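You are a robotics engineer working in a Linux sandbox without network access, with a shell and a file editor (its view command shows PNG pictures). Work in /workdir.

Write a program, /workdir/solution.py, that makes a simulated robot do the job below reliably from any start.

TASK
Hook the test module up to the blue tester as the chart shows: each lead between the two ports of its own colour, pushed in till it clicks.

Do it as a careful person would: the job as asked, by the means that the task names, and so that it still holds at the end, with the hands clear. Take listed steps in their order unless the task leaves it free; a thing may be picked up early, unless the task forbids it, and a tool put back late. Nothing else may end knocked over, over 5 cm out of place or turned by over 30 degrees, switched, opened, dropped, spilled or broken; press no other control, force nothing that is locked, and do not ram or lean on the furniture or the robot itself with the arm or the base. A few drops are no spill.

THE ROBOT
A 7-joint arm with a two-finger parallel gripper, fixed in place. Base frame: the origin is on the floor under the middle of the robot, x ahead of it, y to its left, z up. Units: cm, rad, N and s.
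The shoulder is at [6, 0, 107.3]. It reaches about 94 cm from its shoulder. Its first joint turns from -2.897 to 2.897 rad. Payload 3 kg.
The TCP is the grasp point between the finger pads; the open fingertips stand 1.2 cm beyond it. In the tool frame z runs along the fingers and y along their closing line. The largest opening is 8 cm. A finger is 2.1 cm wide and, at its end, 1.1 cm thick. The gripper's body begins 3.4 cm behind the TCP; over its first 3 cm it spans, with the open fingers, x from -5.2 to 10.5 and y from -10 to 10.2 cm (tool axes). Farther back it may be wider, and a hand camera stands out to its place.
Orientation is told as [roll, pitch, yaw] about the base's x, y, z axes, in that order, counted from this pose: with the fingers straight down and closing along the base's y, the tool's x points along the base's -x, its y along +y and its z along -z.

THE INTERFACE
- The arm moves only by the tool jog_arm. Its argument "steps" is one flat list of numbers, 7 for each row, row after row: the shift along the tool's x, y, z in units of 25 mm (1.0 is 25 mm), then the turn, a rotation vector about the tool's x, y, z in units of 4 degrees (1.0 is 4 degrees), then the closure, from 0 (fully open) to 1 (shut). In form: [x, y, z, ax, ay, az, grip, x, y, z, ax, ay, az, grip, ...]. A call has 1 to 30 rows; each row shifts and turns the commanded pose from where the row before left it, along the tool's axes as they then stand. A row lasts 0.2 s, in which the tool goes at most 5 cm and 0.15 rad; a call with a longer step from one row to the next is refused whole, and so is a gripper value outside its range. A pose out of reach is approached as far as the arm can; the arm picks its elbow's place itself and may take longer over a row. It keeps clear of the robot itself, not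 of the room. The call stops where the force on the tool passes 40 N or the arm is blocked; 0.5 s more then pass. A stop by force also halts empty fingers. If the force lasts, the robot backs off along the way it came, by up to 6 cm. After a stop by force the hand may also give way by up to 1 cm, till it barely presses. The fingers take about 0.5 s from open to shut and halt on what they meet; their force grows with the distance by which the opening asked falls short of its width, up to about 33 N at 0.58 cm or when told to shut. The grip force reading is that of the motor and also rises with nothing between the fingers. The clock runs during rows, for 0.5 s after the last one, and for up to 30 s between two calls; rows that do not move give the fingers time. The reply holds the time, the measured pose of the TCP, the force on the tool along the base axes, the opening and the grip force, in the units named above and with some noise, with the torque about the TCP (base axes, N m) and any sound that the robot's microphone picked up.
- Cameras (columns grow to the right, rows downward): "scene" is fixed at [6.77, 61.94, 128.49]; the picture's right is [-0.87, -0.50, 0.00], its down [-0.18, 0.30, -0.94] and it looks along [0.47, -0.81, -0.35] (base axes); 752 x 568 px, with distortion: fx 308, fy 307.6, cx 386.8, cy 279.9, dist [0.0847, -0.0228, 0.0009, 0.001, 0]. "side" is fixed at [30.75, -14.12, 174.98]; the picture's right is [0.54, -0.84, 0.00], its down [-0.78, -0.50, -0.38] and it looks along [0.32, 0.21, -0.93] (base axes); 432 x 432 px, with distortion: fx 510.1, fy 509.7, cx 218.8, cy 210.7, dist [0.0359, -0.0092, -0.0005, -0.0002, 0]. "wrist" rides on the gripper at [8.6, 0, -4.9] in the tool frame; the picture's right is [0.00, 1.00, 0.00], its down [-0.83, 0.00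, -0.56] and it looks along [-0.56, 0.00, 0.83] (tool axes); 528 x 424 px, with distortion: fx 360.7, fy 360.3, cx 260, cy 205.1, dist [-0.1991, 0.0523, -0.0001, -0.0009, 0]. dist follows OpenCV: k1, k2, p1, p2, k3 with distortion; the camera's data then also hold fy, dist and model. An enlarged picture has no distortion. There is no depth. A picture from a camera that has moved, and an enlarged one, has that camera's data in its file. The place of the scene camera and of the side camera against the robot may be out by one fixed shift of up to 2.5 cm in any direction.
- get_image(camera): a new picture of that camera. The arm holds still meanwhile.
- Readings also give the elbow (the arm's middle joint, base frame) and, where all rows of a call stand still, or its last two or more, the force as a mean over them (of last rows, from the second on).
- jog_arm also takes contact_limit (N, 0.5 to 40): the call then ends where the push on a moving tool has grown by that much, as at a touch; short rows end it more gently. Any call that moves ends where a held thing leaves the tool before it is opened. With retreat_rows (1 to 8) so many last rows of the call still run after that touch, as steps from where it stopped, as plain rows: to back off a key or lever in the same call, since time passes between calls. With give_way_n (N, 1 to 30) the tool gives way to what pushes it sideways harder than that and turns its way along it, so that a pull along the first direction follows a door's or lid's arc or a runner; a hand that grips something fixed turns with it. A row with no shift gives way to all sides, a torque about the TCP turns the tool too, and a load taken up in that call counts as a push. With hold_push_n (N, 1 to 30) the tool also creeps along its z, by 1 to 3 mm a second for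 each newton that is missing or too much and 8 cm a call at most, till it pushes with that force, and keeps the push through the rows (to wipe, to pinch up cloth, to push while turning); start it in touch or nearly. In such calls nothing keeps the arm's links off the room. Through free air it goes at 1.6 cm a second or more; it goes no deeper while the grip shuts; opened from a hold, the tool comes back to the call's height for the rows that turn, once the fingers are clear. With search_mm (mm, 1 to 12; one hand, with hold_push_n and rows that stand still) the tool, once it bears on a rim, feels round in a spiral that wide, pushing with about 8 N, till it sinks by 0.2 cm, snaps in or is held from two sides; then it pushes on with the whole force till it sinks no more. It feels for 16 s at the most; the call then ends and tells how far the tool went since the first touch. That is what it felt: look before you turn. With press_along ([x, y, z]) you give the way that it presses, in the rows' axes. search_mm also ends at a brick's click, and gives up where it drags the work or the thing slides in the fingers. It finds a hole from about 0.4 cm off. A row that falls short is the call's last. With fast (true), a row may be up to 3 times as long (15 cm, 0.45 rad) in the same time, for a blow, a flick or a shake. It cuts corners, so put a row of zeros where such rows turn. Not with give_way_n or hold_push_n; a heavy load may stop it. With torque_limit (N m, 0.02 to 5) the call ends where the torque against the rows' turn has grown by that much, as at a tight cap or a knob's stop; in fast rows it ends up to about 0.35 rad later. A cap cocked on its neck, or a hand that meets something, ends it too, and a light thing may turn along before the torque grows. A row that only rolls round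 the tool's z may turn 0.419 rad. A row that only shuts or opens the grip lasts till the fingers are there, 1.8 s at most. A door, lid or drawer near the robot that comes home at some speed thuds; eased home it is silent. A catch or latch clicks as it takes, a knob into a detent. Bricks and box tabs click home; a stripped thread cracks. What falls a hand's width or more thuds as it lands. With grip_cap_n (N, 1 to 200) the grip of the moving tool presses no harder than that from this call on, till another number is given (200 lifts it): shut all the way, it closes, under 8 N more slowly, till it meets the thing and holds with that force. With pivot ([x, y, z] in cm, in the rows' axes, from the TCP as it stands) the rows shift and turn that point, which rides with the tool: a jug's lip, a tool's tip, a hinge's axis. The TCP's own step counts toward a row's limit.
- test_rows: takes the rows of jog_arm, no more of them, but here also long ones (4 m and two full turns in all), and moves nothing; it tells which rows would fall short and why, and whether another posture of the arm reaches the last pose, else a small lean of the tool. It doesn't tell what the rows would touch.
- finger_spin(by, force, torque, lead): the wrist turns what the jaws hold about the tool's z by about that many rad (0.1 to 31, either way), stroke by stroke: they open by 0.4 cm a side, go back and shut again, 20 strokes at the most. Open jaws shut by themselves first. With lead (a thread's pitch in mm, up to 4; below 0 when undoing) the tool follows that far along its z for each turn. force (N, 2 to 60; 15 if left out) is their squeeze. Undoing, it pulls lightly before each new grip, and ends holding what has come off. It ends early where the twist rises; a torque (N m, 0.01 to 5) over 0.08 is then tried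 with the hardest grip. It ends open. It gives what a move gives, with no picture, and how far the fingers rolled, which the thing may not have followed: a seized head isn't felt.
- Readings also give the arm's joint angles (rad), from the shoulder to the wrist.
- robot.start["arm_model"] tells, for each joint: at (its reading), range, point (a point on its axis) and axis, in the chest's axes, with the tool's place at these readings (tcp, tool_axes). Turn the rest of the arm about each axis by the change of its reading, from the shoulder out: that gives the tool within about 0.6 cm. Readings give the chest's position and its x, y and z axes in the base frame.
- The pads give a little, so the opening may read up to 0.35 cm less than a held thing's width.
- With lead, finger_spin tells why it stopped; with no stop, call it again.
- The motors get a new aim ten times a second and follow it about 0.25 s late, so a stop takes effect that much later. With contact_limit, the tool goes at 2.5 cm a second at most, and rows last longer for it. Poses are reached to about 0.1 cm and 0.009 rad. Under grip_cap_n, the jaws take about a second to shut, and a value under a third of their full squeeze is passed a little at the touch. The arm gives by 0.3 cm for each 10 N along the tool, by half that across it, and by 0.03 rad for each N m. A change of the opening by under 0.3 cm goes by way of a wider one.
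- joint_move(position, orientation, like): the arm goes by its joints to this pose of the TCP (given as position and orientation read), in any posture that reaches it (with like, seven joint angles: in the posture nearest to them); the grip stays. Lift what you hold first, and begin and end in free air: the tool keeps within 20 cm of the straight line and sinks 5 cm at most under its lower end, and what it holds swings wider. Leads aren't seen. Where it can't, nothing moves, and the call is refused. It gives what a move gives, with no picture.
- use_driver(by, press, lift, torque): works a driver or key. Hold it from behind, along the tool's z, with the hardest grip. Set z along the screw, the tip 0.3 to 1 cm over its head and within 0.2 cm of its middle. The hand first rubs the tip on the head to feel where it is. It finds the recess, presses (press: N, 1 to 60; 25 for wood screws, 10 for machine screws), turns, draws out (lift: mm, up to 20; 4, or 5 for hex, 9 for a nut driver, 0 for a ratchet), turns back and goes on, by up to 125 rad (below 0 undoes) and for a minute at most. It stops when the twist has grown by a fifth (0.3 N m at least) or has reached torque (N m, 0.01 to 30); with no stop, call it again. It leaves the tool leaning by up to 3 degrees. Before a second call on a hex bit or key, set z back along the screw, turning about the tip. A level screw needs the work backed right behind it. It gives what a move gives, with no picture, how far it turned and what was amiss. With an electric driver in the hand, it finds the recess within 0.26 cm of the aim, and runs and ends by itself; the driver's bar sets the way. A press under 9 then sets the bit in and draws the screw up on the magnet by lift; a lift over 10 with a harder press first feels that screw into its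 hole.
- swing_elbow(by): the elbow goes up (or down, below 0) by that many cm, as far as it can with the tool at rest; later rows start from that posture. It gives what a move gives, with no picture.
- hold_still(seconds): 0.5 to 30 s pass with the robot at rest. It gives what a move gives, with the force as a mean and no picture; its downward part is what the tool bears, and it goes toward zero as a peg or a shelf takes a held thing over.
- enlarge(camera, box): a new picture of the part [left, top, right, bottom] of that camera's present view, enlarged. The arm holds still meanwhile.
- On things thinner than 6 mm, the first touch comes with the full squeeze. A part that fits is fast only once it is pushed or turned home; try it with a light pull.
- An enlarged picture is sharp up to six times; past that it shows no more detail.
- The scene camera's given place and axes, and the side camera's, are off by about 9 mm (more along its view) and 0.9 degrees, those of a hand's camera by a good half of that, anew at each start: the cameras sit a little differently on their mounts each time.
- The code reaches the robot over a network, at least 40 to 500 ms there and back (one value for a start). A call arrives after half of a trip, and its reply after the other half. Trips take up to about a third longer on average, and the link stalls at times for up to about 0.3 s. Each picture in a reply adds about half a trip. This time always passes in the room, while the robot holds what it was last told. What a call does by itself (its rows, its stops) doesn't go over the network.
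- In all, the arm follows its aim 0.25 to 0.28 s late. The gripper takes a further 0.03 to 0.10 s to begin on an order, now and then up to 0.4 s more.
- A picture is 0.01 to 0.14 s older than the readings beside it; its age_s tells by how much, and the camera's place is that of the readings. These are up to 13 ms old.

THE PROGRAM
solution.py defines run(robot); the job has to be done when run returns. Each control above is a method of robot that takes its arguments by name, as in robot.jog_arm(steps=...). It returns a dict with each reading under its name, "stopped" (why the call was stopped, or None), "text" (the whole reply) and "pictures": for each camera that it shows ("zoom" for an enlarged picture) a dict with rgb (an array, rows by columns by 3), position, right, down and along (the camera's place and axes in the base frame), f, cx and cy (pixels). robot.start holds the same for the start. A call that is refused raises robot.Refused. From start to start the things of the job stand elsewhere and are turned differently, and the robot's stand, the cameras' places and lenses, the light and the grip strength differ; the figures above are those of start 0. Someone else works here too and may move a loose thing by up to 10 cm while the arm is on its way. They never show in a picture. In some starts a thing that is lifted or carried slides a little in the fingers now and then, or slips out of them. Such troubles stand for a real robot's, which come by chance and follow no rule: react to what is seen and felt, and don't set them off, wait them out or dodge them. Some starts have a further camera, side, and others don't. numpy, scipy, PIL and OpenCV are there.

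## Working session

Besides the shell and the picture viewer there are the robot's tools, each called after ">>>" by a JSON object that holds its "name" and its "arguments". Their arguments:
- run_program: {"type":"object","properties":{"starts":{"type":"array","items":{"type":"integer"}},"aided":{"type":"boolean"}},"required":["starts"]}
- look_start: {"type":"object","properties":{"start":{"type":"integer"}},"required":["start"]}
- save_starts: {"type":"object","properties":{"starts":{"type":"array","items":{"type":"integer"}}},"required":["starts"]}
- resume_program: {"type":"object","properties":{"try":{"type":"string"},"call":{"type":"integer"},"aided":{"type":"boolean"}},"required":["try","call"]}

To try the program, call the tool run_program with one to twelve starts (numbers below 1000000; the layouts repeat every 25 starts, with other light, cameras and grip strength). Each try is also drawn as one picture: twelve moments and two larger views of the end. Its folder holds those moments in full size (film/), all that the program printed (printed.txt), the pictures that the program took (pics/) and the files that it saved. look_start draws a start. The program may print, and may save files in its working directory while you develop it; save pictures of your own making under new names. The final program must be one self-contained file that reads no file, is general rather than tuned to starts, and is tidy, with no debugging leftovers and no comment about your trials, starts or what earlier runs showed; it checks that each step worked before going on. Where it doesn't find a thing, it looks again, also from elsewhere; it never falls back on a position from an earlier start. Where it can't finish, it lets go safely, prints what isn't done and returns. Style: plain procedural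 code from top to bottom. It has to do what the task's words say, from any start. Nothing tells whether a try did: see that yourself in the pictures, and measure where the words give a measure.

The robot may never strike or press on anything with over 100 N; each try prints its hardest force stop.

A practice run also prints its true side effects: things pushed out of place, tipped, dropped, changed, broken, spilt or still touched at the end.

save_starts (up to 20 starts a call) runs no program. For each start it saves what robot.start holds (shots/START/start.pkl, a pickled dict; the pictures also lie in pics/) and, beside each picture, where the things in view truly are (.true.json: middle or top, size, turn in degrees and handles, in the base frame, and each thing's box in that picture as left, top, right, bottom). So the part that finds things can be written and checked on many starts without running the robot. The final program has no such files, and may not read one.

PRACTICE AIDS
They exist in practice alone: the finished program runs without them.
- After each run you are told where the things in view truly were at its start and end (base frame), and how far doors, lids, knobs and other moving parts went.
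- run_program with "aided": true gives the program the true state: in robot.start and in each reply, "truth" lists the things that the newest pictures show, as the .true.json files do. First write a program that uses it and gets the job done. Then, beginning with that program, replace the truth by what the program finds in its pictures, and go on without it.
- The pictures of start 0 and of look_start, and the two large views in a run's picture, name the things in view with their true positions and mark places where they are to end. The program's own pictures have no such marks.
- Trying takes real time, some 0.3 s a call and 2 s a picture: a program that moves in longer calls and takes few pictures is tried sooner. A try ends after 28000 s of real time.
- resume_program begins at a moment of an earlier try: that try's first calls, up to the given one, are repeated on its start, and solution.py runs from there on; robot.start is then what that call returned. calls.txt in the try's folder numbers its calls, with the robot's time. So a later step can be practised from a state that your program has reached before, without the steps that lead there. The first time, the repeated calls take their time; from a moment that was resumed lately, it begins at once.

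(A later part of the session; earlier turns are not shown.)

```bash
cd /workdir; cat dev/p2.py
```

```text
# ---------------------------------------------------------------- finding the plugs

def sample(image, pixels):
    """Values of an image at fractional (column, row) places; 0 outside it."""
    return ndimage.map_coordinates(image, [pixels[..., 1], pixels[..., 0]], order=1, mode="constant")


def make_plug(colour, middle, heading, rise=0.0, in_port=False):
    return SimpleNamespace(colour=colour, middle=np.array(middle, float), heading=heading, rise=rise,
                           in_port=in_port, seen=True, covered=False)


def plug_points(plug, points):
    return plug.middle + np.array(points, float) @ frame(plug.heading, plug.rise).T


def seated_plug(job, kind, colour):
    box = job.boxes[kind]
    return make_plug(colour, port_place(box, colour) - BODY_LENGTH / 2 * ahead(box.heading), box.heading, in_port=True)


def ports_in_use(job, colour):
    return [port_place(box, colour) for box in job.boxes.values() if (box.kind, colour) in job.seated]


def plug_block(plug):
    """A plug with its pin and boot as a block: (middle, axes, low corner, high corner)."""
    radius = BODY_RADIUS[plug.colour]
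    tail = BOOT_LENGTH + 0.7 * plug.in_port
    return (plug.middle, frame(plug.heading), np.array([-BODY_LENGTH / 2 - tail, -radius, -radius]),
            np.array([BODY_LENGTH / 2 + PIN_LENGTH[plug.colour], radius, radius]))


def body_and_pin(plug):
    """A loose plug as two blocks; its boot gives way and is left out."""
    middle, axes, low, high = plug_block(plug)
    return [(middle, axes, low + [0.8, 0.0, 0.0], np.r_[BODY_LENGTH / 2, high[1:]]),
            (middle, axes, np.array([0.0, -0.45, -0.3]), np.array([high[0], 0.45, 0.3]))]


def box_block(box):
    size = BOX_KINDS[box.kind]
    return (box.middle, frame(box.heading), np.array([0.0, -size["width"] / 2, -PORT_HEIGHT]),
            np.array([size["depth"], size["width"] / 2, size["height"] - PORT_HEIGHT]))


def fixed_blocks(job):
    """The boxes and the plugs that sit in them."""
    return [box_block(box) for box in job.boxes.values()] + [plug_block(seated_plug(job, *port)) for port in job.seated]


def body_corners(colour):
    turn = np.radians(np.arange(22.5, 360, 45))
    radius = BODY_RADIUS[colour] / np.cos(np.radians(22.5))
    half = BODY_LENGTH / 2
    rings = ((-half, 0.76), (-half + 0.3, 1.0), (half - 0.1, 1.0), (half, 0.92))
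    return np.array([[x, radius * scale * np.cos(a), radius * scale * np.sin(a)] for x, scale in rings for a in turn])


def outline_edges(job, view, plug, reach):
    """Points on the outline of a plug's body, each with its outward normal in the picture and
    the pixel within `reach` where its colour ends; also the share of points that found one."""
    corners = body_corners(plug.colour)
    pixels = project(view, job.mount, plug_points(plug, corners))
    hull = cv2.convexHull(pixels.astype(np.float32), returnPoints=False)[:, 0]
    scale = view.lens[0, 0] / np.linalg.norm(plug.middle - view.place)
    points, normals = [], []
    for a, b in zip(hull, np.roll(hull, -1)):
        edge = pixels[b] - pixels[a]
        normal = np.array([edge[1], -edge[0]]) / (np.linalg.norm(edge) + 1e-9)
        normal *= np.sign(normal @ (pixels[a] - pixels.mean(0)))
        count = int(np.linalg.norm(edge) / scale / 0.2 + 0.5)
        for share in (np.arange(count) + 0.5) / max(count, 1):
            points.append(corners[a] + share * (corners[b] - corners[a]))
            normals.append(normal)
    if not points:
        return np.zeros((0, 3)), np.zeros((0, 2)), np.zeros((0, 2)), 0.0
    points, normals = np.array(points), np.array(normals)
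    spots = project(view, job.mount, plug_points(plug, points))
    tail = project(view, job.mount, plug_points(plug, [[-BODY_LENGTH / 2 - x, 0, 0] for x in (0.1, 0.5, 1.0, 1.6)]))
    open_side = np.linalg.norm(spots[:, None] - tail, axis=2).min(1) > 0.68 * scale
    if plug.in_port:
        open_side &= points[:, 0] < 0.7
    points, normals, spots = points[open_side], normals[open_side], spots[open_side]
    offsets = np.linspace(-1, 1, 25) * max(reach * scale, 2.0)
    profile = sample(view.maps[plug.colour], spots[:, None] + offsets[:, None] * normals[:, None]) - 0.5
    falls = (profile[:, :-1] > 0) & (profile[:, 1:] <= 0)
    nearest = np.where(falls, np.abs(offsets[:-1] + offsets[1:]), np.inf).argmin(1)
    each = np.arange(len(spots))
    inner, outer = profile[each, nearest], profile[each, nearest + 1]
    depth = offsets[nearest] + (offsets[1] - offsets[0]) * inner / np.maximum(inner - outer, 1e-6)
    edges = spots + depth[:, None] * normals
    rows, columns = view.bench.shape
    found = falls.any(1) & (edges > 1.5).all(1) & (edges < [columns - 2.5, rows - 2.5]).all(1)
    share = np.sum(found & (np.abs(depth) < 0.1 * scale + 0.7)) / max(len(spots), 1)
    return points[found], normals[found], edges[found], share


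def fit_plug(job, views, guess, slack=(5.0, 5.0, 0.02, 90.0, 0.3)):
    """Fit a plug's body to its outline in the pictures.

    `slack` says how far it may well be from the guess: ahead, left, up, in heading and in rise.
    The result's quality is the share of its outline that lies on an edge, in the worst picture.
    """
    axes = frame(guess.heading)

    def moved(values):
        return make_plug(guess.colour, guess.middle + axes @ values[:3], guess.heading + values[3],
                         guess.rise + values[4], guess.in_port)

    def errors(values):
        plug = moved(values)
        parts = [values / slack]
        for view, (points, normals, edges, _) in zip(views, found):
            gap = np.sum((project(view, job.mount, plug_points(plug, points)) - edges) * normals, axis=1)
            gap *= np.linalg.norm(guess.middle - view.place) / view.lens[0, 0] / 0.08
            parts.append(0.5 * gap / (1 + gap * gap) ** 0.3)
        return np.concatenate(parts)

    values = np.zeros(5)
    for reach in (0.8, 0.6, 0.4, 0.25):
        found = [outline_edges(job, view, moved(values), reach) for view in views]
        values = least_squares(errors, values, x_scale=[0.1, 0.1, 0.1, 3, 3], max_nfev=6).x
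    plug = moved(values)
    plug.quality = min(outline_edges(job, view, plug, 0.25)[3] for view in views)
    return plug


def port_is_empty(job, view, port):
    """Whether the picture shows the whole ring of this port, or the bench where the rear of its plug would be."""
    body = [[x, y, 0.0] for x in (-1.4, -0.9, -0.4) for y in (-0.4, 0.0, 0.4)]
    pixels = project(view, job.mount, plug_points(seated_plug(job, *port), body))
    rings = [(match.kind, match.colour) for match in match_discs(job, view, 0.4)]
    return port in rings or sample(view.bench, pixels).mean() > 0.5


def locate_port(job, view, kind, colour):
    """Where a picture shows a port of a box that has slid a little, by the plug in it or else by its ring; or None."""
    box = job.boxes[kind]
    if (kind, colour) in job.seated:
        home = seated_plug(job, kind, colour)
        guesses = [make_plug(colour, plug_points(home, [x, 0.0, 0.0]), box.heading, in_port=True) for x in (0.0, 0.7, 1.4)]
        plug = max((fit_plug(job, [view], guess, (1.0, 1.0, 0.02, 5.0, 0.5)) for guess in guesses), key=lambda fit: fit.quality)
        return plug.middle + BODY_LENGTH / 2 * ahead(box.heading) if plug.quality > 0.7 else None
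    for match in match_discs(job, view, 3.0):
        if (match.kind, match.colour) == (kind, colour):
            place, (line,) = sight_lines(view, job.mount, [match.middle])
            return place + line * (box.middle[2] - place[2]) / line[2]
    return None


def find_box_again(job, kind):
    """Measure a box anew that may have slid under a push."""
    box = job.boxes[kind]
    offsets = [BOX_KINDS[kind]["ports"][colour] for colour in BRIGHT_COLOURS]
    for left, tilt in ((0, -10), (5, -4), (-5, -4), (0, -16), (0, 4)):
        view = look_at(job, box.middle + left * leftward(box.heading), box.heading, tilt, 32.0, travel)
        places = [view and locate_port(job, view, kind, colour) for colour in BRIGHT_COLOURS]
        print('  again', [p if p is None else ((p - port_place(box, c)) @ frame(box.heading)).round(2) for p, c in zip(places, BRIGHT_COLOURS)])  # DBG
        if all(place is not None for place in places):
            slope, middle = np.polyfit(offsets, places, 1)
            if np.abs(places - middle - np.outer(offsets, slope)).max() < 0.3:
                update_box(job, SimpleNamespace(kind=kind, middle=middle, heading=heading_of(slope) - 90.0), 0.3)
                return


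def tail_evidence(job, view, plug):
    """How much the picture shows a boot and a lead behind this plug rather than in front of it."""
    evidence = 0.0
    for way in (-1, 1):
        def seen(image, distances, height):
            points = [[way * (BODY_LENGTH / 2 + x), y, height] for x in distances for y in (-0.2, 0.0, 0.2)]
            return sample(image, project(view, job.mount, plug_points(plug, points))).reshape(-1, 3)
        evidence -= way * (seen(view.maps["black"], (0.5, 0.7, 0.9), 0.35).mean()
                           + seen(view.maps[plug.colour], (1.5, 1.9, 2.3), 0.0).max(1).mean())
    return evidence


def open_bench(job, view):
    """Mask of the pixels that show the bench top or something loose on it."""
    outlines = cv2.findContours(cv2.erode((view.bench > 0.5).astype(np.uint8), np.ones((5, 5), np.uint8)),
                                cv2.RETR_EXTERNAL, cv2.CHAIN_APPROX_SIMPLE)[0]
    outlines = [outline for outline in outlines if cv2.contourArea(outline) > 600]
    mask = np.zeros(view.bench.shape, np.uint8)
    if outlines:
        cv2.fillConvexPoly(mask, cv2.convexHull(np.vstack(outlines)), 1)
    rows, columns = np.mgrid[0:mask.shape[0]:2, 0:mask.shape[1]:2]
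    place, lines = sight_lines(view, job.mount, np.c_[columns.ravel(), rows.ravel()])
    hidden = lines[:, 2] > -0.1
    for middle, axes, low, high in fixed_blocks(job):
        start, way = (place - middle) @ axes, lines @ axes + 1e-9
        first, second = (low - 0.2 - start) / way, (high + 0.2 - start) / way
        enter, leave = np.minimum(first, second).max(1), np.maximum(first, second).min(1)
        hidden |= (enter < leave) & (leave > 0)
    hidden = cv2.resize(hidden.reshape(rows.shape).astype(np.uint8), mask.shape[::-1], interpolation=cv2.INTER_NEAREST)
    for side in (-1, 1):
        finger = [[x, side * (view.opening / 2 + y), z] for x in (-1.4, 1.4) for y, z in ((-0.3, 1.5), (1.5, 1.5), (-0.3, -3.4), (3.0, -3.4))]
        pixels = project(view, job.mount, view.tcp + np.array(finger) @ view.tool.T)
        cv2.fillConvexPoly(mask, cv2.convexHull(pixels.astype(np.int32)), 0)
    return mask * (1 - hidden)


def map_points(job, height):
    """The cells of the bench map, which lies in front of the boxes, as places in the room."""
    forward, left = np.meshgrid(np.arange(-48, 16, MAP_CELL), np.arange(-66, 66, MAP_CELL), indexing="ij")
    return job.centre + forward[..., None] * ahead(job.heading) + left[..., None] * leftward(job.heading) + height * UP


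def map_cells(job, points):
    local = (np.array(points) - job.centre) @ frame(job.heading)
    return np.stack([local[..., 1] + 66, local[..., 0] + 48], axis=-1) / MAP_CELL


def on_map(job, image, points):
    return sample(image, map_cells(job, points))


def flatten(job, view, height):
    """The picture's colour maps, and how well each cell is seen, laid on a level plane."""
    points = map_points(job, height)
    pixels = project(view, job.mount, points).astype(np.float32)
    layers = {name: cv2.remap(image.astype(np.float32) * view.usable, pixels, None, cv2.INTER_LINEAR)
              for name, image in {**view.leads, "bench": view.bench, "seen": view.usable}.items()}
    offset = points - view.place
    distance = np.linalg.norm(offset, axis=2)
    layers["seen"] = (layers["seen"] > 0.99) * (offset @ view.axes[:, 2] > 0.6 * distance) / distance
    return layers


def is_covered(job, view, plug):
    """Whether a lead of another colour lies across the plug's body or pin."""
    radius = BODY_RADIUS[plug.colour]
    top = [[x, y, radius] for x in np.arange(-1.3, 1.4, 0.2) for y in (-0.3, 0.0, 0.3)]
    pixels = project(view, job.mount, plug_points(plug, top))
    own = sample(view.maps[plug.colour], pixels)
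    other = np.max([sample(view.maps[colour], pixels) for colour in COLOURS if colour != plug.colour], axis=0)
    return bool(np.sum((own < 0.4) & (other > 0.6)) >= 4)


def find_plugs(job, view, colours):
    """The loose plugs of these colours that one picture shows."""
    layers = flatten(job, view, 1.0)
    points = map_points(job, 1.0)
    plugs = []
    for colour in colours:
        solid = ((layers[colour] > 0.5) & (layers["seen"] > 0)).astype(np.uint8)
        bridged = cv2.morphologyEx(solid, cv2.MORPH_CLOSE, cv2.getStructuringElement(cv2.MORPH_ELLIPSE, (9, 9)))
        solid |= bridged & (layers["bench"] < 0.5)
        thickness = cv2.distanceTransform(solid, cv2.DIST_L2, 5) * MAP_CELL
        cores, count = ndimage.label(thickness > 0.62 * BODY_RADIUS[colour] + 0.05)
        for core in range(1, count + 1):
            cells = points[cores == core]
            if not 12 <= len(cells) <= 600:
                continue
            middle = cells.mean(0)
            middle[2] = job.bench + BODY_RADIUS[colour]
            longest = heading_of(np.linalg.svd(cells - cells.mean(0), full_matrices=False)[2][0])
            fits = []
            for turns in ((0, 180), (45, 90, 135, 225, 270, 315)):
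                if not any(fit.quality > 0.7 for fit in fits):
                    fits += [fit_plug(job, [view], make_plug(colour, middle, longest + turn)) for turn in turns]
            for fit in fits:
                fit.tail = tail_evidence(job, view, fit)
            plug = max(fits, key=lambda fit: fit.quality + 0.25 * fit.tail)
            if plug.quality > 0.5 and plug.tail > 0:
                plug.score = plug.quality + 0.25 * plug.tail - 0.005 * np.linalg.norm(plug.middle - view.place)
                plug.covered = is_covered(job, view, plug)
                plugs.append(plug)
    return plugs


def map_hanging_leads(job, views, colour):
    """Map of where a lead may hang in the air on its way down from a port."""
    ground = map_points(job, 0.0)[::2, ::2]
    hanging = np.zeros(ground.shape[:2], np.float32)
    ports = ports_in_use(job, colour)
    if ports:
        distance = np.min([np.linalg.norm((ground - port)[..., :2], axis=2) for port in ports], axis=0)
        for height in np.arange(1.0, 5.3, 0.5):
            near = (distance < 27.0 - 3.2 * height) & (distance > 12.0 - 3.0 * height)
            shown, denied = 0.0, 0.0
            for view in views:
                pixels = project(view, job.mount, ground[near] + height * UP)
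                usable = sample(view.usable, pixels)
                shown = np.maximum(shown, usable * sample(view.leads[colour], pixels))
                denied = np.maximum(denied, usable * sample(view.bare, pixels))
            hanging[near] = np.maximum(hanging[near], shown * (1 - denied))
    hanging = cv2.morphologyEx(hanging, cv2.MORPH_CLOSE, np.ones((3, 3)))
    return cv2.resize(hanging, job.map["seen"].shape[::-1])


def read_bench(job, views):
    """Merge pictures into maps of the leads and a list of the loose plugs; returns whether all were found."""
    wanted = {colour: sum((kind, colour) not in job.seated for kind in BOX_KINDS) for colour in COLOURS}
    for view in views:
        if not hasattr(view, "plugs"):
            view.usable = open_bench(job, view).astype(np.float32)
            view.leads = {**view.maps, "black": cv2.morphologyEx(view.maps["black"], cv2.MORPH_OPEN, np.ones((3, 3)))}
            view.bare = cv2.erode(view.bench.astype(np.float32), np.ones((3, 3)))
            view.flat = flatten(job, view, 0.3)
            view.plugs = find_plugs(job, view, [colour for colour in COLOURS if wanted[colour]])
    nearest = np.argmax([view.flat["seen"] for view in views], axis=0)
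    job.map = {name: np.choose(nearest, [view.flat[name] for view in views]) for name in views[0].flat}
    hanging = {colour: map_hanging_leads(job, views, colour) for colour in COLOURS}
    job.others_lying, job.others_hanging = ({colour: np.max([maps[other] for other in COLOURS if other != colour], axis=0)
                                             for colour in COLOURS} for maps in (job.map, hanging))
    top = np.zeros(job.map["seen"].shape, np.uint8)
    cv2.fillConvexPoly(top, cv2.convexHull(cv2.findNonZero((job.map["seen"] > 0).astype(np.uint8))), 1)
    job.inland = cv2.distanceTransform(top, cv2.DIST_L2, 5) * MAP_CELL
    job.plugs = []
    for plug in sorted((plug for view in views for plug in view.plugs), key=lambda plug: -plug.score):
        same = [other for other in job.plugs if other.colour == plug.colour]
        if len(same) < wanted[plug.colour] and all(np.linalg.norm(other.middle - plug.middle) > 2.0 for other in same):
            job.plugs.append(plug)
    return len(job.plugs) == sum(wanted.values())


def map_box_feet(job):
    """Map of the strip along the front of each box, where a lead is lost in its shadow."""
    feet = np.zeros(job.inland.shape, np.uint8)
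    for box in job.boxes.values():
        half = BOX_KINDS[box.kind]["width"] / 2
        ends = map_cells(job, box.middle + np.array([[-0.4, -half, 0.0], [-0.4, half, 0.0]]) @ frame(box.heading).T)
        cv2.line(feet, *ends.round().astype(int).tolist(), 1, 4)
    return feet


def cheapest_path(costs, start, goal):
    """The (column, row) cells on the cheapest way across a grid of costs."""
    flat, width = costs.ravel(), costs.shape[1]
    steps = {1: 1.0, width - 1: 1.4, width: 1.0, width + 1: 1.4}
    graph = sparse.diags([(flat[:-step] + flat[step:]) * length for step, length in steps.items()], list(steps))
    first, last = (np.ravel_multi_index(np.round(cell[::-1]).astype(int), costs.shape, mode="clip") for cell in (start, goal))
    onward = dijkstra(graph.tocsr(), directed=False, indices=last, return_predecessors=True)[1]
    path = [first]
    while path[-1] != last:
        path.append(onward[path[-1]])
    return np.stack(np.unravel_index(path, costs.shape)[::-1], axis=1)


def boot_end(plug):
    return plug.middle - (BODY_LENGTH / 2 + BOOT_LENGTH) * ahead(plug.heading)


def trace_lead(job, plug):
    """Places one cm apart along the lead, from a plug's boot on, each with the lead's heading there.

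    The lead is taken to run to its other end along its own colour or, failing that, where it may be hidden:
    over the edge of the bench, under something else, at the foot of a box or in the air below a port.
    """
    points = map_points(job, plug.middle[2] - job.bench)[::2, ::2]
    own = cv2.GaussianBlur(job.map[plug.colour], (0, 0), 1.0)[::2, ::2]
    own[np.linalg.norm(points - plug.middle, axis=2) < BODY_LENGTH / 2] = 0.0
    hidden = np.max([1.0 - job.map["bench"], map_box_feet(job), 6.0 * (job.inland < 0.3)], axis=0)[::2, ::2]
    anchors = ports_in_use(job, plug.colour)
    for anchor in anchors:
        hidden[np.linalg.norm(points - anchor, axis=2) < 14.0] = 1.0
    ends = anchors + [boot_end(other) for other in job.plugs if other.colour == plug.colour and other is not plug]
    start = boot_end(plug) - 0.3 * ahead(plug.heading)
    cells = cheapest_path(1.0 / (0.02 + own ** 2 + 0.04 * hidden), *map_cells(job, [start, (ends + [job.centre])[0]]) / 2)
    line = ndimage.gaussian_filter1d(points[cells[:, 1], cells[:, 0]], 2.0, axis=0, mode="nearest")
    line = np.vstack([boot_end(plug), line])
    along = np.r_[0.0, np.cumsum(np.linalg.norm(np.diff(line, axis=0), axis=1))]
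    places = np.stack([np.interp(np.arange(0.0, np.clip(along[-1], 2.0, 45.0)), along, part) for part in line.T], axis=1)
    return [(place, heading_of(way)) for place, way in zip(places, np.gradient(places, axis=0))]


def guess_plug(job, colour):
    """A stand-in for a plug that is out of sight, put where its lead was seen last, or None."""
    lead = cv2.dilate(job.map[colour], np.ones((3, 3)))[::3, ::3] > 0.5
    pieces, count = ndimage.label(cv2.dilate(lead.astype(np.uint8), np.ones((7, 7))))
    if not count:
        return None
    near = pieces == np.bincount(pieces[lead]).argmax()
    lead &= near
    points = map_points(job, BODY_RADIUS[colour])[::3, ::3]
    other_ends = [plug.middle for plug in job.plugs if plug.colour == colour] + ports_in_use(job, colour)
    distance = np.where(lead, np.linalg.norm(points - (other_ends + [job.centre])[0], axis=2), np.inf)
    reached, steps = distance == distance.min(), np.zeros(lead.shape)
    for _ in range(300):
        steps += ~reached
        reached = ndimage.binary_dilation(reached, mask=near)
    end, before = (points[lead & (steps >= steps[lead].max() - span)].mean(0) for span in (2, 14))
    heading = heading_of(end - before)
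    plug = make_plug(colour, end - BODY_LENGTH / 2 * ahead(heading), heading)
    plug.seen = False
    return plug
```

```bash
cd /workdir; sed -n 1,480p dev/p3.py
```

```text
# ---------------------------------------------------------------- room for the hand

@functools.lru_cache(maxsize=None)
def hand_points(opening):
    """Points over the surface of the fingers, their slides, the gripper's body and the camera, in tool axes."""
    fingers = [[x, side * (opening / 2 + share * (1.6 - 0.42 * z)), z]
               for side in (-1, 1) for x in (-1.05, 0.0, 1.05) for share in (0.0, 1.0) for z in (1.2, 0.3, -0.6, -2.0)]
    fingers += [[x, side * (opening / 2 + y), -2.6] for side in (-1, 1) for x in (-1.1, 0.0, 1.1) for y in (3.8, 5.0, 6.2)]
    body = [[x, y, z] for x, z, half in HAND_EDGES for y in np.linspace(-half, half, 2 * int(half / 1.6) + 3)]
    return np.array(fingers + body)


def clearance(points, blocks):
    """The least gap between points and blocks; a block counts as reaching down to the bench."""
    if not blocks:
        return np.inf
    middles, axes, lows, highs = (np.array(part) for part in zip(*blocks))
    local = (points[None] - middles[:, None]) @ axes
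    outside = np.maximum(lows[:, None] - local, local - highs[:, None])
    outside[..., 2] = local[..., 2] - highs[:, None, 2]
    deepest = np.maximum(np.maximum(outside[..., 0], outside[..., 1]), outside[..., 2]).min()
    if deepest <= 0:
        return float(deepest)
    outside = np.maximum(outside, 0.0)
    return float(np.sqrt(np.einsum("bpi,bpi->bp", outside, outside).min()))


def gap_to_boxes(job, place):
    return clearance(np.r_[place[:2], job.bench][None], [box_block(box) for box in job.boxes.values()])


def gap_to_edge(job, place):
    return on_map(job, job.inland, [place])[0]


def other_plugs(job, plug):
    return [other for other in job.plugs if other.port != plug.port]


def plug_blocks(plugs):
    return [block for plug in plugs if plug.seen for block in body_and_pin(plug)]


def way_is_clear(job, poses, points, margin=0.5):
    """Whether points that ride with the tool pass the boxes and seated plugs along these poses."""
    blocks = fixed_blocks(job)
    for (start, first), (end, last) in zip(poses, poses[1:]):
        turn = Rotation.from_matrix(first.T @ last).as_rotvec()
        count = int(np.linalg.norm(end - start) / 1.5 + np.linalg.norm(turn) / 0.12) + 2
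        for share in np.linspace(0.0, 1.0, count):
            axes = first @ cv2.Rodrigues(turn * share)[0]
            if clearance(start + share * (end - start) + points @ axes.T, blocks) < margin:
                return False
    return True


def in_reach(job, poses):
    return all(posture_for(job, *pose) is not None for pose in poses)


def times_failed(job, position, axes):
    """How often the hand has already come down in vain at about this pose."""
    return sum(np.linalg.norm(position - place) < 1.6 and np.trace(axes.T @ turn) > 2.96 for place, turn in job.failed)


# ---------------------------------------------------------------- planning

def nominal_hold(colour, tilt, behind):
    """Where the middle of a plug sits in the tool's axes when it was picked up from the bench."""
    depth = 1.2 * np.cos(np.radians(tilt)) + 1.05 * np.sin(np.radians(tilt)) + TIP_GAP - BODY_RADIUS[colour]
    return hand_axes(0.0, tilt).T @ [behind, 0.0, -depth]


def plan_seating(job, port, tilt, held):
    """The hand's pose with a held plug home in its port, rolled about the plug as far as room demands.

    More room is asked for at a port where a push has already been in vain.
    """
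    kind, colour = port
    box = job.boxes[kind]
    middle = seated_plug(job, kind, colour).middle
    blocks = [box_block(other) for other in job.boxes.values() if other is not box]
    blocks += [plug_block(seated_plug(job, *other)) for other in job.seated - {port}]
    seatings = []
    for lean in range(-36, 37, 3):
        axes = hand_axes(box.heading, tilt, lean)
        position = middle - axes @ held
        points = position + hand_points(2 * BODY_RADIUS[colour] + 0.6) @ axes.T
        room = min(clearance(points, blocks) - 0.5 * min(job.vain_pushes[port], 2),
                   clearance(points, [box_block(box)]) + 0.4, points[:, 2].min() - job.bench - 0.3)
        seatings.append(SimpleNamespace(position=position, axes=axes, cost=0.02 * abs(lean) + 3.0 * max(0.0, 0.7 - room)))
        seatings[-1].lean, seatings[-1].room = lean, room  # DBG
    return min(seatings, key=lambda seating: seating.cost)


def port_grips(kind):
    """(cost, tilt, behind) of the grips for a box; only a well tilted hand clears the tall tester."""
    return ((0.0, 30.0, 0.8),) if kind == "tester" else ((0.0, 20.0, 0.6), (0.3, 30.0, 0.8), (0.3, 10.0, 0.6))


def make_grip(part, cost, turn, tilt, behind, square=False):
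    """A way to hold a plug by its "body", "boot" or "lead", `behind` its middle and with the hand at `turn` to it.

    A `square` grip has to sit on two flats of the body.
    """
    return SimpleNamespace(part=part, cost=cost, turn=turn, tilt=tilt, behind=behind, square=square)


def plugging_grips(job, plug):
    """Grips with which a plug can be pushed home."""
    grips = []
    for cost, tilt, behind in port_grips(plug.port[0]):
        seating = plan_seating(job, plug.port, tilt, nominal_hold(plug.colour, tilt, behind))
        cost += seating.cost + 3.0 * (posture_for(job, seating.position, seating.axes) is None)
        grips += [make_grip("body", cost + 0.07 * abs(turn), turn, tilt, behind, True) for turn in (0, -8, 8, -16, 16)]
    least = min(grip.cost for grip in grips)
    for grip in grips:
        grip.cost -= least
    return [grip for grip in grips if grip.cost < 1.8]


def shifting_grips(job, plug):
    """Grips that are good enough to lay a plug down somewhere else.

    Shutting the fingers turns a plug or bends a lead, so the hand may stand well askew to keep off a box.
    """
    places = [index for index in range(3, min(len(plug.lead), 32), 2)
              if all(np.linalg.norm(plug.lead[index][0] - port) > 15.0 for port in ports_in_use(job, plug.colour))]
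    grips = []
    for turn, flip, tilt in itertools.product((0, -15, 15, -30, 30, -45, 45, -60, 60), (0, 180), (4.0, 17.0, 27.0)):
        cost = 0.015 * tilt + flip / 400
        grips += [make_grip("lead", 1.6 * cost + 0.0002 * turn ** 2 + 0.9 + 0.1 * index, turn + flip, tilt,
                            BODY_LENGTH / 2 + BOOT_LENGTH + index) for index in places]
        cost += 0.0007 * turn ** 2
        if plug.seen and abs(turn) < 50:
            grips.append(make_grip("body", cost, turn + flip, tilt, 0.0))
        if plug.seen and abs(turn) < 20:
            grips += [make_grip("body", cost + 0.25, turn + flip, tilt, behind) for behind in (0.8, -0.8)]
            grips += [make_grip("boot", cost + 1.0, turn + flip, tilt, 3.4)] * (tilt < 20)
    return grips


def lead_beyond(plug, behind):
    """The traced lead from this far behind the plug's middle on."""
    return plug.lead[max(0, round(behind - BODY_LENGTH / 2 - BOOT_LENGTH)):]


def try_grip(job, plug, grip, spare, fixed, loose, margin):
    """The grasp that a grip gives with `spare` room between the fingers, with its cost; None if it does not fit."""
    radius = dict(body=BODY_RADIUS[plug.colour], boot=0.5, lead=0.45)[grip.part]
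    skew = wrap(2 * grip.turn) / 2
    opening = round(2 * radius / np.cos(np.radians(skew)) + 2.1 * np.tan(np.radians(abs(skew))) + spare, 1)
    if grip.part == "lead":
        place, heading = lead_beyond(plug, grip.behind)[0]
        position, heading, tips = np.array(place), heading + 180.0, job.bench
        axes = hand_axes(heading + grip.turn, grip.tilt)
        loose = loose + plug_blocks([plug])
    else:
        position, heading = plug_points(plug, [-grip.behind, 0.0, 0.0]), plug.heading
        tips = max(position[2] - BODY_RADIUS[plug.colour], job.bench) + TIP_GAP - 0.15 * (grip.part == "boot")
        axes = hand_axes(heading + grip.turn, min(grip.tilt + plug.rise * np.cos(np.radians(grip.turn)), 33.0))
    points = hand_points(opening) @ axes.T
    position[2] = tips - points[:, 2].min()
    room = min(clearance(points + position, fixed) - 0.3, clearance(points + position, loose))
    if room < margin:
        return None
    swept = position + np.array([[x, side * y, 1.2] for x in (-1.3, -0.6, 0.0, 0.6, 1.2) for side in (-1, 1)
                                 for y in np.linspace(radius, opening / 2 + 1.2, 8)]) @ axes.T
    under = position + np.array([[x, side * (opening / 2 + y), 1.2] for x in (-0.8, 0.0, 0.6, 1.1) for side in (-1, 1)
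                                 for y in (-0.1, 0.3, 0.7, 1.1)]) @ axes.T
    lying = on_map(job, job.others_lying[plug.colour], swept).mean()
    hanging = on_map(job, job.others_hanging[plug.colour], swept).mean()
    cost = (grip.cost + 0.3 * (spare < 1.0) + 0.8 * max(0.0, 0.6 - room) + 2.5 * times_failed(job, position, axes)
            + (60.0 if grip.part == "lead" or plug.covered else 8.0) * lying + 40.0 * hanging
            + 20.0 * (grip.part == "lead") * on_map(job, job.map[plug.colour], under).mean()
            + 0.2 * max(0.0, 4.0 - gap_to_edge(job, position)) * (grip.part == "lead"))
    return SimpleNamespace(cost=cost, position=position, axes=axes, opening=opening, plug=plug, grip=grip,
                           heading=heading + skew)


def plan_grasp(job, plug, grips, alone=False, margin=0.1):
    """The cheapest of these grips that has room, or None; `alone` takes any and ignores other loose plugs."""
    fixed = fixed_blocks(job)
    loose = [] if alone else plug_blocks(other_plugs(job, plug))
    best, unreachable = None, 0
    for grip, spare in itertools.product(sorted(grips, key=lambda grip: grip.cost), (1.8, 0.9)):
        if unreachable > 60 or best and (alone or grip.cost >= best.cost):
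            break
        grasp = try_grip(job, plug, grip, spare, fixed, loose, margin)
        if grasp and (best is None or grasp.cost < best.cost):
            if in_reach(job, [(grasp.position + height * UP, grasp.axes) for height in (0.0, 9.0)]):
                best, best.grips = grasp, grips
            else:
                unreachable += 1
    return best


def wrist_can_turn(grasp, position, axes):
    """Whether the last joint gets from the grasp to this pose the short way round."""
    return abs(wrist_angle(grasp.position, grasp.axes) - wrist_angle(position, axes)) < 175.0


def must_wait(port, other):
    """Whether a port has to be filled after another one."""
    return PORT_ORDER.index(other) < PORT_ORDER.index(port) and (other[0] == port[0] or other == PORT_ORDER[0])


def is_waiting(job, plug):
    return any(must_wait(plug.port, port) for port in PORT_ORDER if port not in job.seated)


def outward_of(job, port, places):
    """How far places lie to the outer side of a port."""
    box = job.boxes[port[0]]
    outward = leftward(box.heading) * np.sign((box.middle - job.centre) @ leftward(box.heading))
    return (places - port_place(box, port[1])) @ outward


def map_crowding(job, plug):
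    """Map of how much it would hinder the other loose plugs to lay this one, or its lead, on each cell."""
    crowding = np.zeros(job.inland.shape, np.float32)
    for other in other_plugs(job, plug):
        first = must_wait(plug.port, other.port)
        layer = np.zeros_like(crowding)
        lead = [place for place, _ in other.lead]
        for places, radius, weight in ((lead[:22 * first], 2.0, 0.35), (other.zone, 4.6, 0.4),
                                       (lead[:13], 2.0, 0.7 if first else 0.3), (other.zone, 3.2, 1.0)):
            for column, row in map_cells(job, np.reshape(places, (-1, 3))).round().astype(int).tolist():
                cv2.circle(layer, (column, row), round(radius / MAP_CELL), weight, -1)
        crowding += layer * (1.0 if first else 0.5 if is_waiting(job, plug) else 0.3)
    return crowding


def bow_between(start, outward, tails, way, length):
    """Points along leads of this length that leave their start `outward` and arrive at each tail along `way`."""
    share = np.linspace(0.0, 1.0, 18)[:, None, None]
    arm = np.full((len(tails), 1), 24.0)
    for step in (12.0, 6.0, 3.0, 1.5, 0.0):
        points = ((1 - share) ** 2 * ((1 + 2 * share) * start + 3 * share * arm * outward)
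                  + share ** 2 * ((3 - 2 * share) * tails - 3 * (1 - share) * arm * way))
        arm += step * np.sign(length - np.linalg.norm(np.diff(points, axis=0), axis=2).sum(0))[:, None]
    return points


def rate_lead(job, grasp, tails, heading, straight):
    """The cost of ending the curved part of a held lead at each of these tails, and points along that part.

    A lead whose other end is loose should not be pulled, least of all if that draws this end in
    between the ports. One that waits with its other end in a port is best drawn out, as slack would
    bow against the boxes or over the edge of the bench.
    """
    plug = grasp.plug
    anchors, waiting = ports_in_use(job, plug.colour), is_waiting(job, plug)
    lead = lead_beyond(plug, straight)[:18]
    root = lead[-1][0] if len(lead) > 6 else grasp.position - 16.0 * ahead(plug.lead[-1][1] + 180.0)
    span = np.linalg.norm(lead[0][0] - root) if len(lead) > 6 else 14.0
    if anchors and waiting:
        root = anchors[0] - 11.0 * ahead(job.heading) - PORT_HEIGHT * UP
    back = tails - root
    distance = np.linalg.norm(back, axis=1)
    costs = 0.02 * np.abs(wrap(np.degrees(np.arctan2(back[:, 1], back[:, 0])) - heading))
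    if anchors:
        outward = -ahead(job.heading)
        course = bow_between(anchors[0] + (BODY_LENGTH + BOOT_LENGTH) * outward, outward, tails, ahead(heading),
                             LEAD_LENGTH + 2.0 - straight)
        slack = LEAD_LENGTH - straight - np.linalg.norm(tails - anchors[0], axis=1)
        costs += np.where(slack > 4.0, 0.5 * ramp(on_map(job, job.inland, course), 3.0, 0.0).sum(0), np.inf)
        costs += 0.15 * np.abs(slack - 9.0) if waiting else np.maximum(0.05 * (distance - span), 0.15 * (span - distance))
        return costs, course[-7:]
    inner = any(other.colour == plug.colour and outward_of(job, other.port, other.middle) < 5.0
                for other in other_plugs(job, plug))
    costs += np.maximum((0.8 if inner else 0.3) * (distance - span), 0.08 * (span - distance))
    return costs, tails - np.arange(0.0, 15.0, 2.5)[:, None, None] * back / distance[:, None]


def rate_rests(job, grasp):
    """Free places for a held plug as (cost, middle, heading), the best first.

    A plug has to lie well away from the edge of the bench, or its lead pulls it over. One for the tester
    should not point away from the robot close by it, where the wrist cannot tilt far enough to pick it up.
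    """
    plug = grasp.plug
    taken = (job.others_lying[plug.colour] > 0.5) | (job.others_hanging[plug.colour] > 0.5) | (job.inland < 2.0)
    free = cv2.distanceTransform((~taken).astype(np.uint8), cv2.DIST_L2, 5) * MAP_CELL
    crowding = map_crowding(job, plug)
    straight = max(6.0, grasp.grip.behind + 2.0)
    safe = 9.0 if grasp.grip.part == "lead" else 7.0
    spots = map_points(job, BODY_RADIUS[plug.colour])[::8, ::8].reshape(-1, 3)
    moved = np.linalg.norm(spots - plug.middle, axis=1)
    spots = spots[(moved >= 3.0 * plug.ready) & (moved < 32.0) & (on_map(job, free, spots) > 1.2)]
    outward = (spots - SHOULDER) * [1.0, 1.0, 0.0]
    radius = np.linalg.norm(outward, axis=1)
    place_costs = (0.06 * np.abs(np.linalg.norm(spots - plug.middle, axis=1) - 5.0)
                   + 0.4 * np.maximum(0.0, np.abs(radius - 57.0) - 16.0)
                   + 0.3 * np.maximum(0.0, 1.0 - outward_of(job, plug.port, spots)) * is_waiting(job, plug))
    rests = []
    for heading in job.boxes[plug.port[0]].heading + np.arange(-100.0, 101.0, 20.0):
        way = ahead(heading)
        gaps = np.min([on_map(job, free, spots + x * way) for x in (-2.5, -0.7, 1.5)], axis=0)
        tails = spots - straight * way
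        inland = np.minimum(on_map(job, job.inland, spots), on_map(job, job.inland, spots + 4.0 * way) + 2.0)
        tail_inland = on_map(job, job.inland, tails - 4.0 * way) + 2.0
        lead_costs, course = rate_lead(job, grasp, tails, heading, straight)
        course = [*course, *(spots + x * way for x in np.arange(2.0, -straight, -2.0))]
        costs = (place_costs + lead_costs + np.maximum(0.0, 3.6 - gaps) + 0.8 * on_map(job, crowding, course).sum(0)
                 + 1.5 * np.maximum(0.0, safe - inland) + 0.3 * np.maximum(0.0, 9.0 - np.minimum(inland, tail_inland))
                 + 3.0 * (plug.port[0] == "tester") * ramp(radius, 57.0, 53.0) * ramp(outward @ way / radius, 0.5, 0.8))
        rests += [(costs[index], spots[index], heading) for index in np.flatnonzero((gaps > 1.2) & (costs < np.inf))]
    return sorted(rests, key=lambda rest: rest[0])


def plan_rest(job, grasp):
    """The hand's poses that lay a plug where it is easy to pick up again, or None.

    A plug that dangles from its lead is let down nose first and drawn straight.
    """
    plug, behind = grasp.plug, grasp.grip.behind
    fixed, loose = fixed_blocks(job), plug_blocks(other_plugs(job, plug))
    _, tilt, next_behind = port_grips(plug.port[0])[0]
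    next_hand = hand_points(4.0) - nominal_hold(plug.colour, tilt, next_behind)
    height = np.clip(0.85 * behind, 9.0, 18.0) if grasp.grip.part == "lead" else 6.0
    unreachable = 0
    for cost, middle, heading in rate_rests(job, grasp)[:3000]:
        next_axes = hand_axes(heading, tilt)
        next_points = middle + next_hand @ next_axes.T
        if clearance(next_points, fixed) < 1.2 or clearance(next_points * [1, 1, 0], fixed[:2]) < 2.0:
            continue
        position = np.r_[(middle - behind * ahead(heading))[:2], grasp.position[2] + 0.15]
        for draw in np.linspace(max(0.0, behind - 4.5), 0.0, 6):
            over = np.r_[(position + draw * ahead(heading))[:2], job.bench + height]
            if all(np.linalg.norm(over - port) < LEAD_LENGTH - behind - 1.0 for port in ports_in_use(job, plug.colour)):
                break
        axes = frame(heading - grasp.heading) @ grasp.axes
        points = position + hand_points(3.6) @ axes.T
        if (clearance(points, fixed) < 0.6 or clearance(np.vstack([points, next_points]), loose) < 0.1
                or not wrist_can_turn(grasp, position, axes)
                or not way_is_clear(job, [(over, axes), (position, axes)], hand_points(2.0))):
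            continue
        if in_reach(job, [(position, axes), (over, axes), (middle + UP, next_axes), (middle + 9.0 * UP, next_axes)]):
            return SimpleNamespace(cost=cost, position=position, over=over, axes=axes, middle=middle, heading=heading)
        unreachable += 1
        if unreachable > 40:
            break
    return None


def drag_risk(job, plug, other, behind=0.0):
    """From 0 to 1, how likely it is that lifting a plug from `behind` drags another whose lead lies across its own."""
    own = np.array([plug.middle] + [place for place, _ in plug.lead])
    along = np.arange(0.0, len(own) - 1, 0.2)
    own = np.stack([np.interp(along, range(len(own)), part) for part in own.T], axis=1)
    under = (on_map(job, job.map[other.colour], own) > 0.6) & (on_map(job, job.map[plug.colour], own) < 0.4)
    line = np.array(other.zone[:3] + [place for place, _ in other.lead[:27]])
    gaps = np.linalg.norm((own[:, None] - line)[..., :2], axis=2)
    risks = (1.0 - np.abs(along - behind) / 26.0) * (1.0 - gaps.argmin(1) / 30.0) * under * (gaps.min(1) < 1.2)
    return float(risks.max(initial=0.0)) * (other.colour != plug.colour)


def lifting_cost(job, plug, behind=0.0):
    """What it costs that lifting a plug may drag others along, at worst off the bench."""
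    return sum(drag_risk(job, plug, other, behind) * (7.0 + 8.0 * ramp(gap_to_edge(job, other.middle), 18.0, 8.0))
               for other in other_plugs(job, plug)) * (1.0 + behind / 20.0)


def plan_plugging(job, plug):
    grasp = plan_grasp(job, plug, plugging_grips(job, plug))
    box = job.boxes[plug.port[0]]
    if grasp is None or not wrist_can_turn(grasp, port_place(box, plug.colour), frame(box.heading)):
        return None
    grasp.cost += 3.0 * plug.covered + lifting_cost(job, plug)
    return grasp


def plan_shift(job, plug):
    """The grasp that is best for laying a plug down in a better place, or None."""
    kinds = collections.defaultdict(list)
    lifting = functools.lru_cache(maxsize=None)(lambda behind: lifting_cost(job, plug, behind))
    for grip in shifting_grips(job, plug):
        grip.cost += lifting(grip.behind * (grip.part == "lead"))
        kinds[abs(grip.turn) > 90, grip.part == "lead"].append(grip)
    grasps = filter(None, (plan_grasp(job, plug, grips) for grips in kinds.values()))
    best = None
    for grasp in sorted(grasps, key=lambda grasp: grasp.cost):
        rest = plan_rest(job, grasp) if best is None or grasp.cost < best.cost else None
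        if rest and (best is None or grasp.cost + 0.3 * rest.cost < best.cost):
            best, best.cost = grasp, grasp.cost + 0.3 * rest.cost
    return best


def rate_strokes(job, plug):
    """Ways to draw a plug's lead off the boxes, as (cost, place, its radius, way, across, length)."""
    fixed = fixed_blocks(job)
    box = min(job.boxes.values(), key=lambda box: clearance(plug.middle[None], [box_block(box)]))
    line = np.vstack([plug_points(plug, [[x, 0.0, 0.0] for x in (2.2, 1.2, 0.2, -0.8, -1.8)]),
                      [place for place, _ in plug.lead[:36]]])
    line[:, 2] = job.bench
    hooks = [(1.0, -2, plug.heading, BODY_RADIUS[plug.colour])] * plug.seen
    hooks += [(0.08 * abs(index - 3), index, plug.lead[index][1], 0.28) for index in range(1, min(len(plug.lead), 30), 2)]
    strokes = []
    for (hook_cost, index, heading, radius), swing in itertools.product(hooks, (0, -30, 30, -60, 60)):
        place, way = line[index + 5], ahead(box.heading + 180.0 + swing)
        across = leftward(heading) * np.sign(leftward(heading) @ way)
        beyond = np.arange(len(line)) - index - 5
        follows = np.where(beyond < 0, np.maximum(0.3, 1.0 + beyond / 14.0), 1.0 - beyond / 12.0)
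        reach = np.arange(-0.25, 14.0, 0.5)
        field = line[:, None] + reach[:, None] * way
        lying = on_map(job, job.others_lying[plug.colour], field) * np.where(beyond < 5, 1.0, 0.3)[:, None]
        for length in (2.5, 4.0, 5.5, 7.5, 10.0):
            if across @ way < 0.6 or gap_to_edge(job, place + length * way) < 7.0:
                break
            gap = clearance((place + length * way)[None], fixed)
            moved = np.where(follows > 0, length * follows, -9.0)[:, None]
            track = [place + x * way + y * np.cross(UP, way) for x in np.arange(-3.0, length, 0.5) for y in (-1.2, 0.0, 1.2)]
            cost = (hook_cost + 0.008 * abs(swing) + 2.0 * (1.0 - across @ way)
                    + 0.9 * max(0.0, GRIP_GAP - gap) + 0.15 * max(0.0, 12.5 - gap)
                    + 0.2 * np.sum(lying * (reach < moved + 0.8)) + 0.08 * np.sum(lying * (reach < moved + 3.2))
                    + 0.5 * on_map(job, job.others_hanging[plug.colour], track).sum())
            strokes.append((cost, place, radius, way, across, length))
    return box, strokes


def plan_rake(job, plug):
    """A stroke of the shut fingers that draws a plug's lead away from the boxes, or None.

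    The hand rights itself on the way, as fingers that lean over a lead would wedge it on the bench.
    """
    fixed, loose = fixed_blocks(job), plug_blocks(job.plugs)
    box, strokes = rate_strokes(job, plug)
    strokes = [(cost + 0.005 * abs(turn) + 0.012 * tilt + 0.7 - gap, place, radius + gap, way, across, length + gap, turn, tilt)
               for cost, place, radius, way, across, length in strokes
               for turn in (0, -30, 30) for tilt in (5.0, 14.0, 23.0, 31.0) for gap in (0.7, 0.2)]
    shut = hand_points(0.0)
    best = None
    for cost, place, offset, way, across, length, turn, tilt in sorted(strokes, key=lambda stroke: stroke[0]):
        if best and cost >= best.cost:
            break
        poses = []
        for distance, steepness in ((0.0, tilt), (min(0.13 * tilt, 3.5, length - 0.1), 5.0), (length, 5.0)):
            axes = hand_axes(box.heading + turn, steepness)
            tips = shut[shut[:, 2] > 1.0] @ axes.T
            low = tips[:, 2].min()
            position = place + distance * way - (np.max(tips @ across - 0.5 * (tips[:, 2] - low)) + offset) * across
            poses.append((np.r_[position[:2], job.bench + 0.12 - low], axes))
        points = poses[0][0] + shut @ poses[0][1].T
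        if clearance(points, fixed) < 0.1 or clearance(points, loose) < 0:
            continue
        cost += 2.0 * times_failed(job, *poses[0])
        cost += 10.0 * on_map(job, job.others_lying[plug.colour], points[shut[:, 2] > 1.0]).mean()
        if (best is None or cost < best.cost) and way_is_clear(job, poses, shut, 0.1) and in_reach(job, poses):
            best = SimpleNamespace(cost=cost, poses=poses, way=way, plug=plug)
    return best


def plan_detour(job, plug, over):
    """A place in front of the port where the hand is turned.

    It lies farther out if the lead runs close past the port, so that its slack is laid in a plain bow.
    """
    box = job.boxes[plug.port[0]]
    ends = ports_in_use(job, plug.colour) + [other.middle for other in other_plugs(job, plug) if other.colour == plug.colour]
    passes = min(np.linalg.norm(place - port_place(box, plug.colour)) for place, _ in plug.lead)
    if ends and outward_of(job, plug.port, plug.middle) > 9.0 and passes < 16.0:
        for depth in np.arange(18.0, 5.0, -2.0):
            place = over - depth * ahead(box.heading) + 2.0 * UP
            if np.linalg.norm(place - ends[0]) < LEAD_LENGTH - 8.0 and gap_to_edge(job, place) > 6.0:
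                joints = posture_for(job, place, hand_axes(box.heading, UPRIGHT))
                if joints is not None and joints[1] > 0.12:
                    return place
    return over - 5.0 * ahead(box.heading)


# ---------------------------------------------------------------- handling the plugs

def rise_clear(job, height=20.0):
    """Lift the hand straight up or, if a joint of the wrist is at its stop, by the shoulder and the elbow alone."""
    if job.tcp[2] > job.bench + height - 0.5 or go(job, np.r_[job.aim[0][:2], job.bench + height], job.aim[1]):
        return
    print('  ESCAPE', job.tcp, job.joints)  # DBG
```

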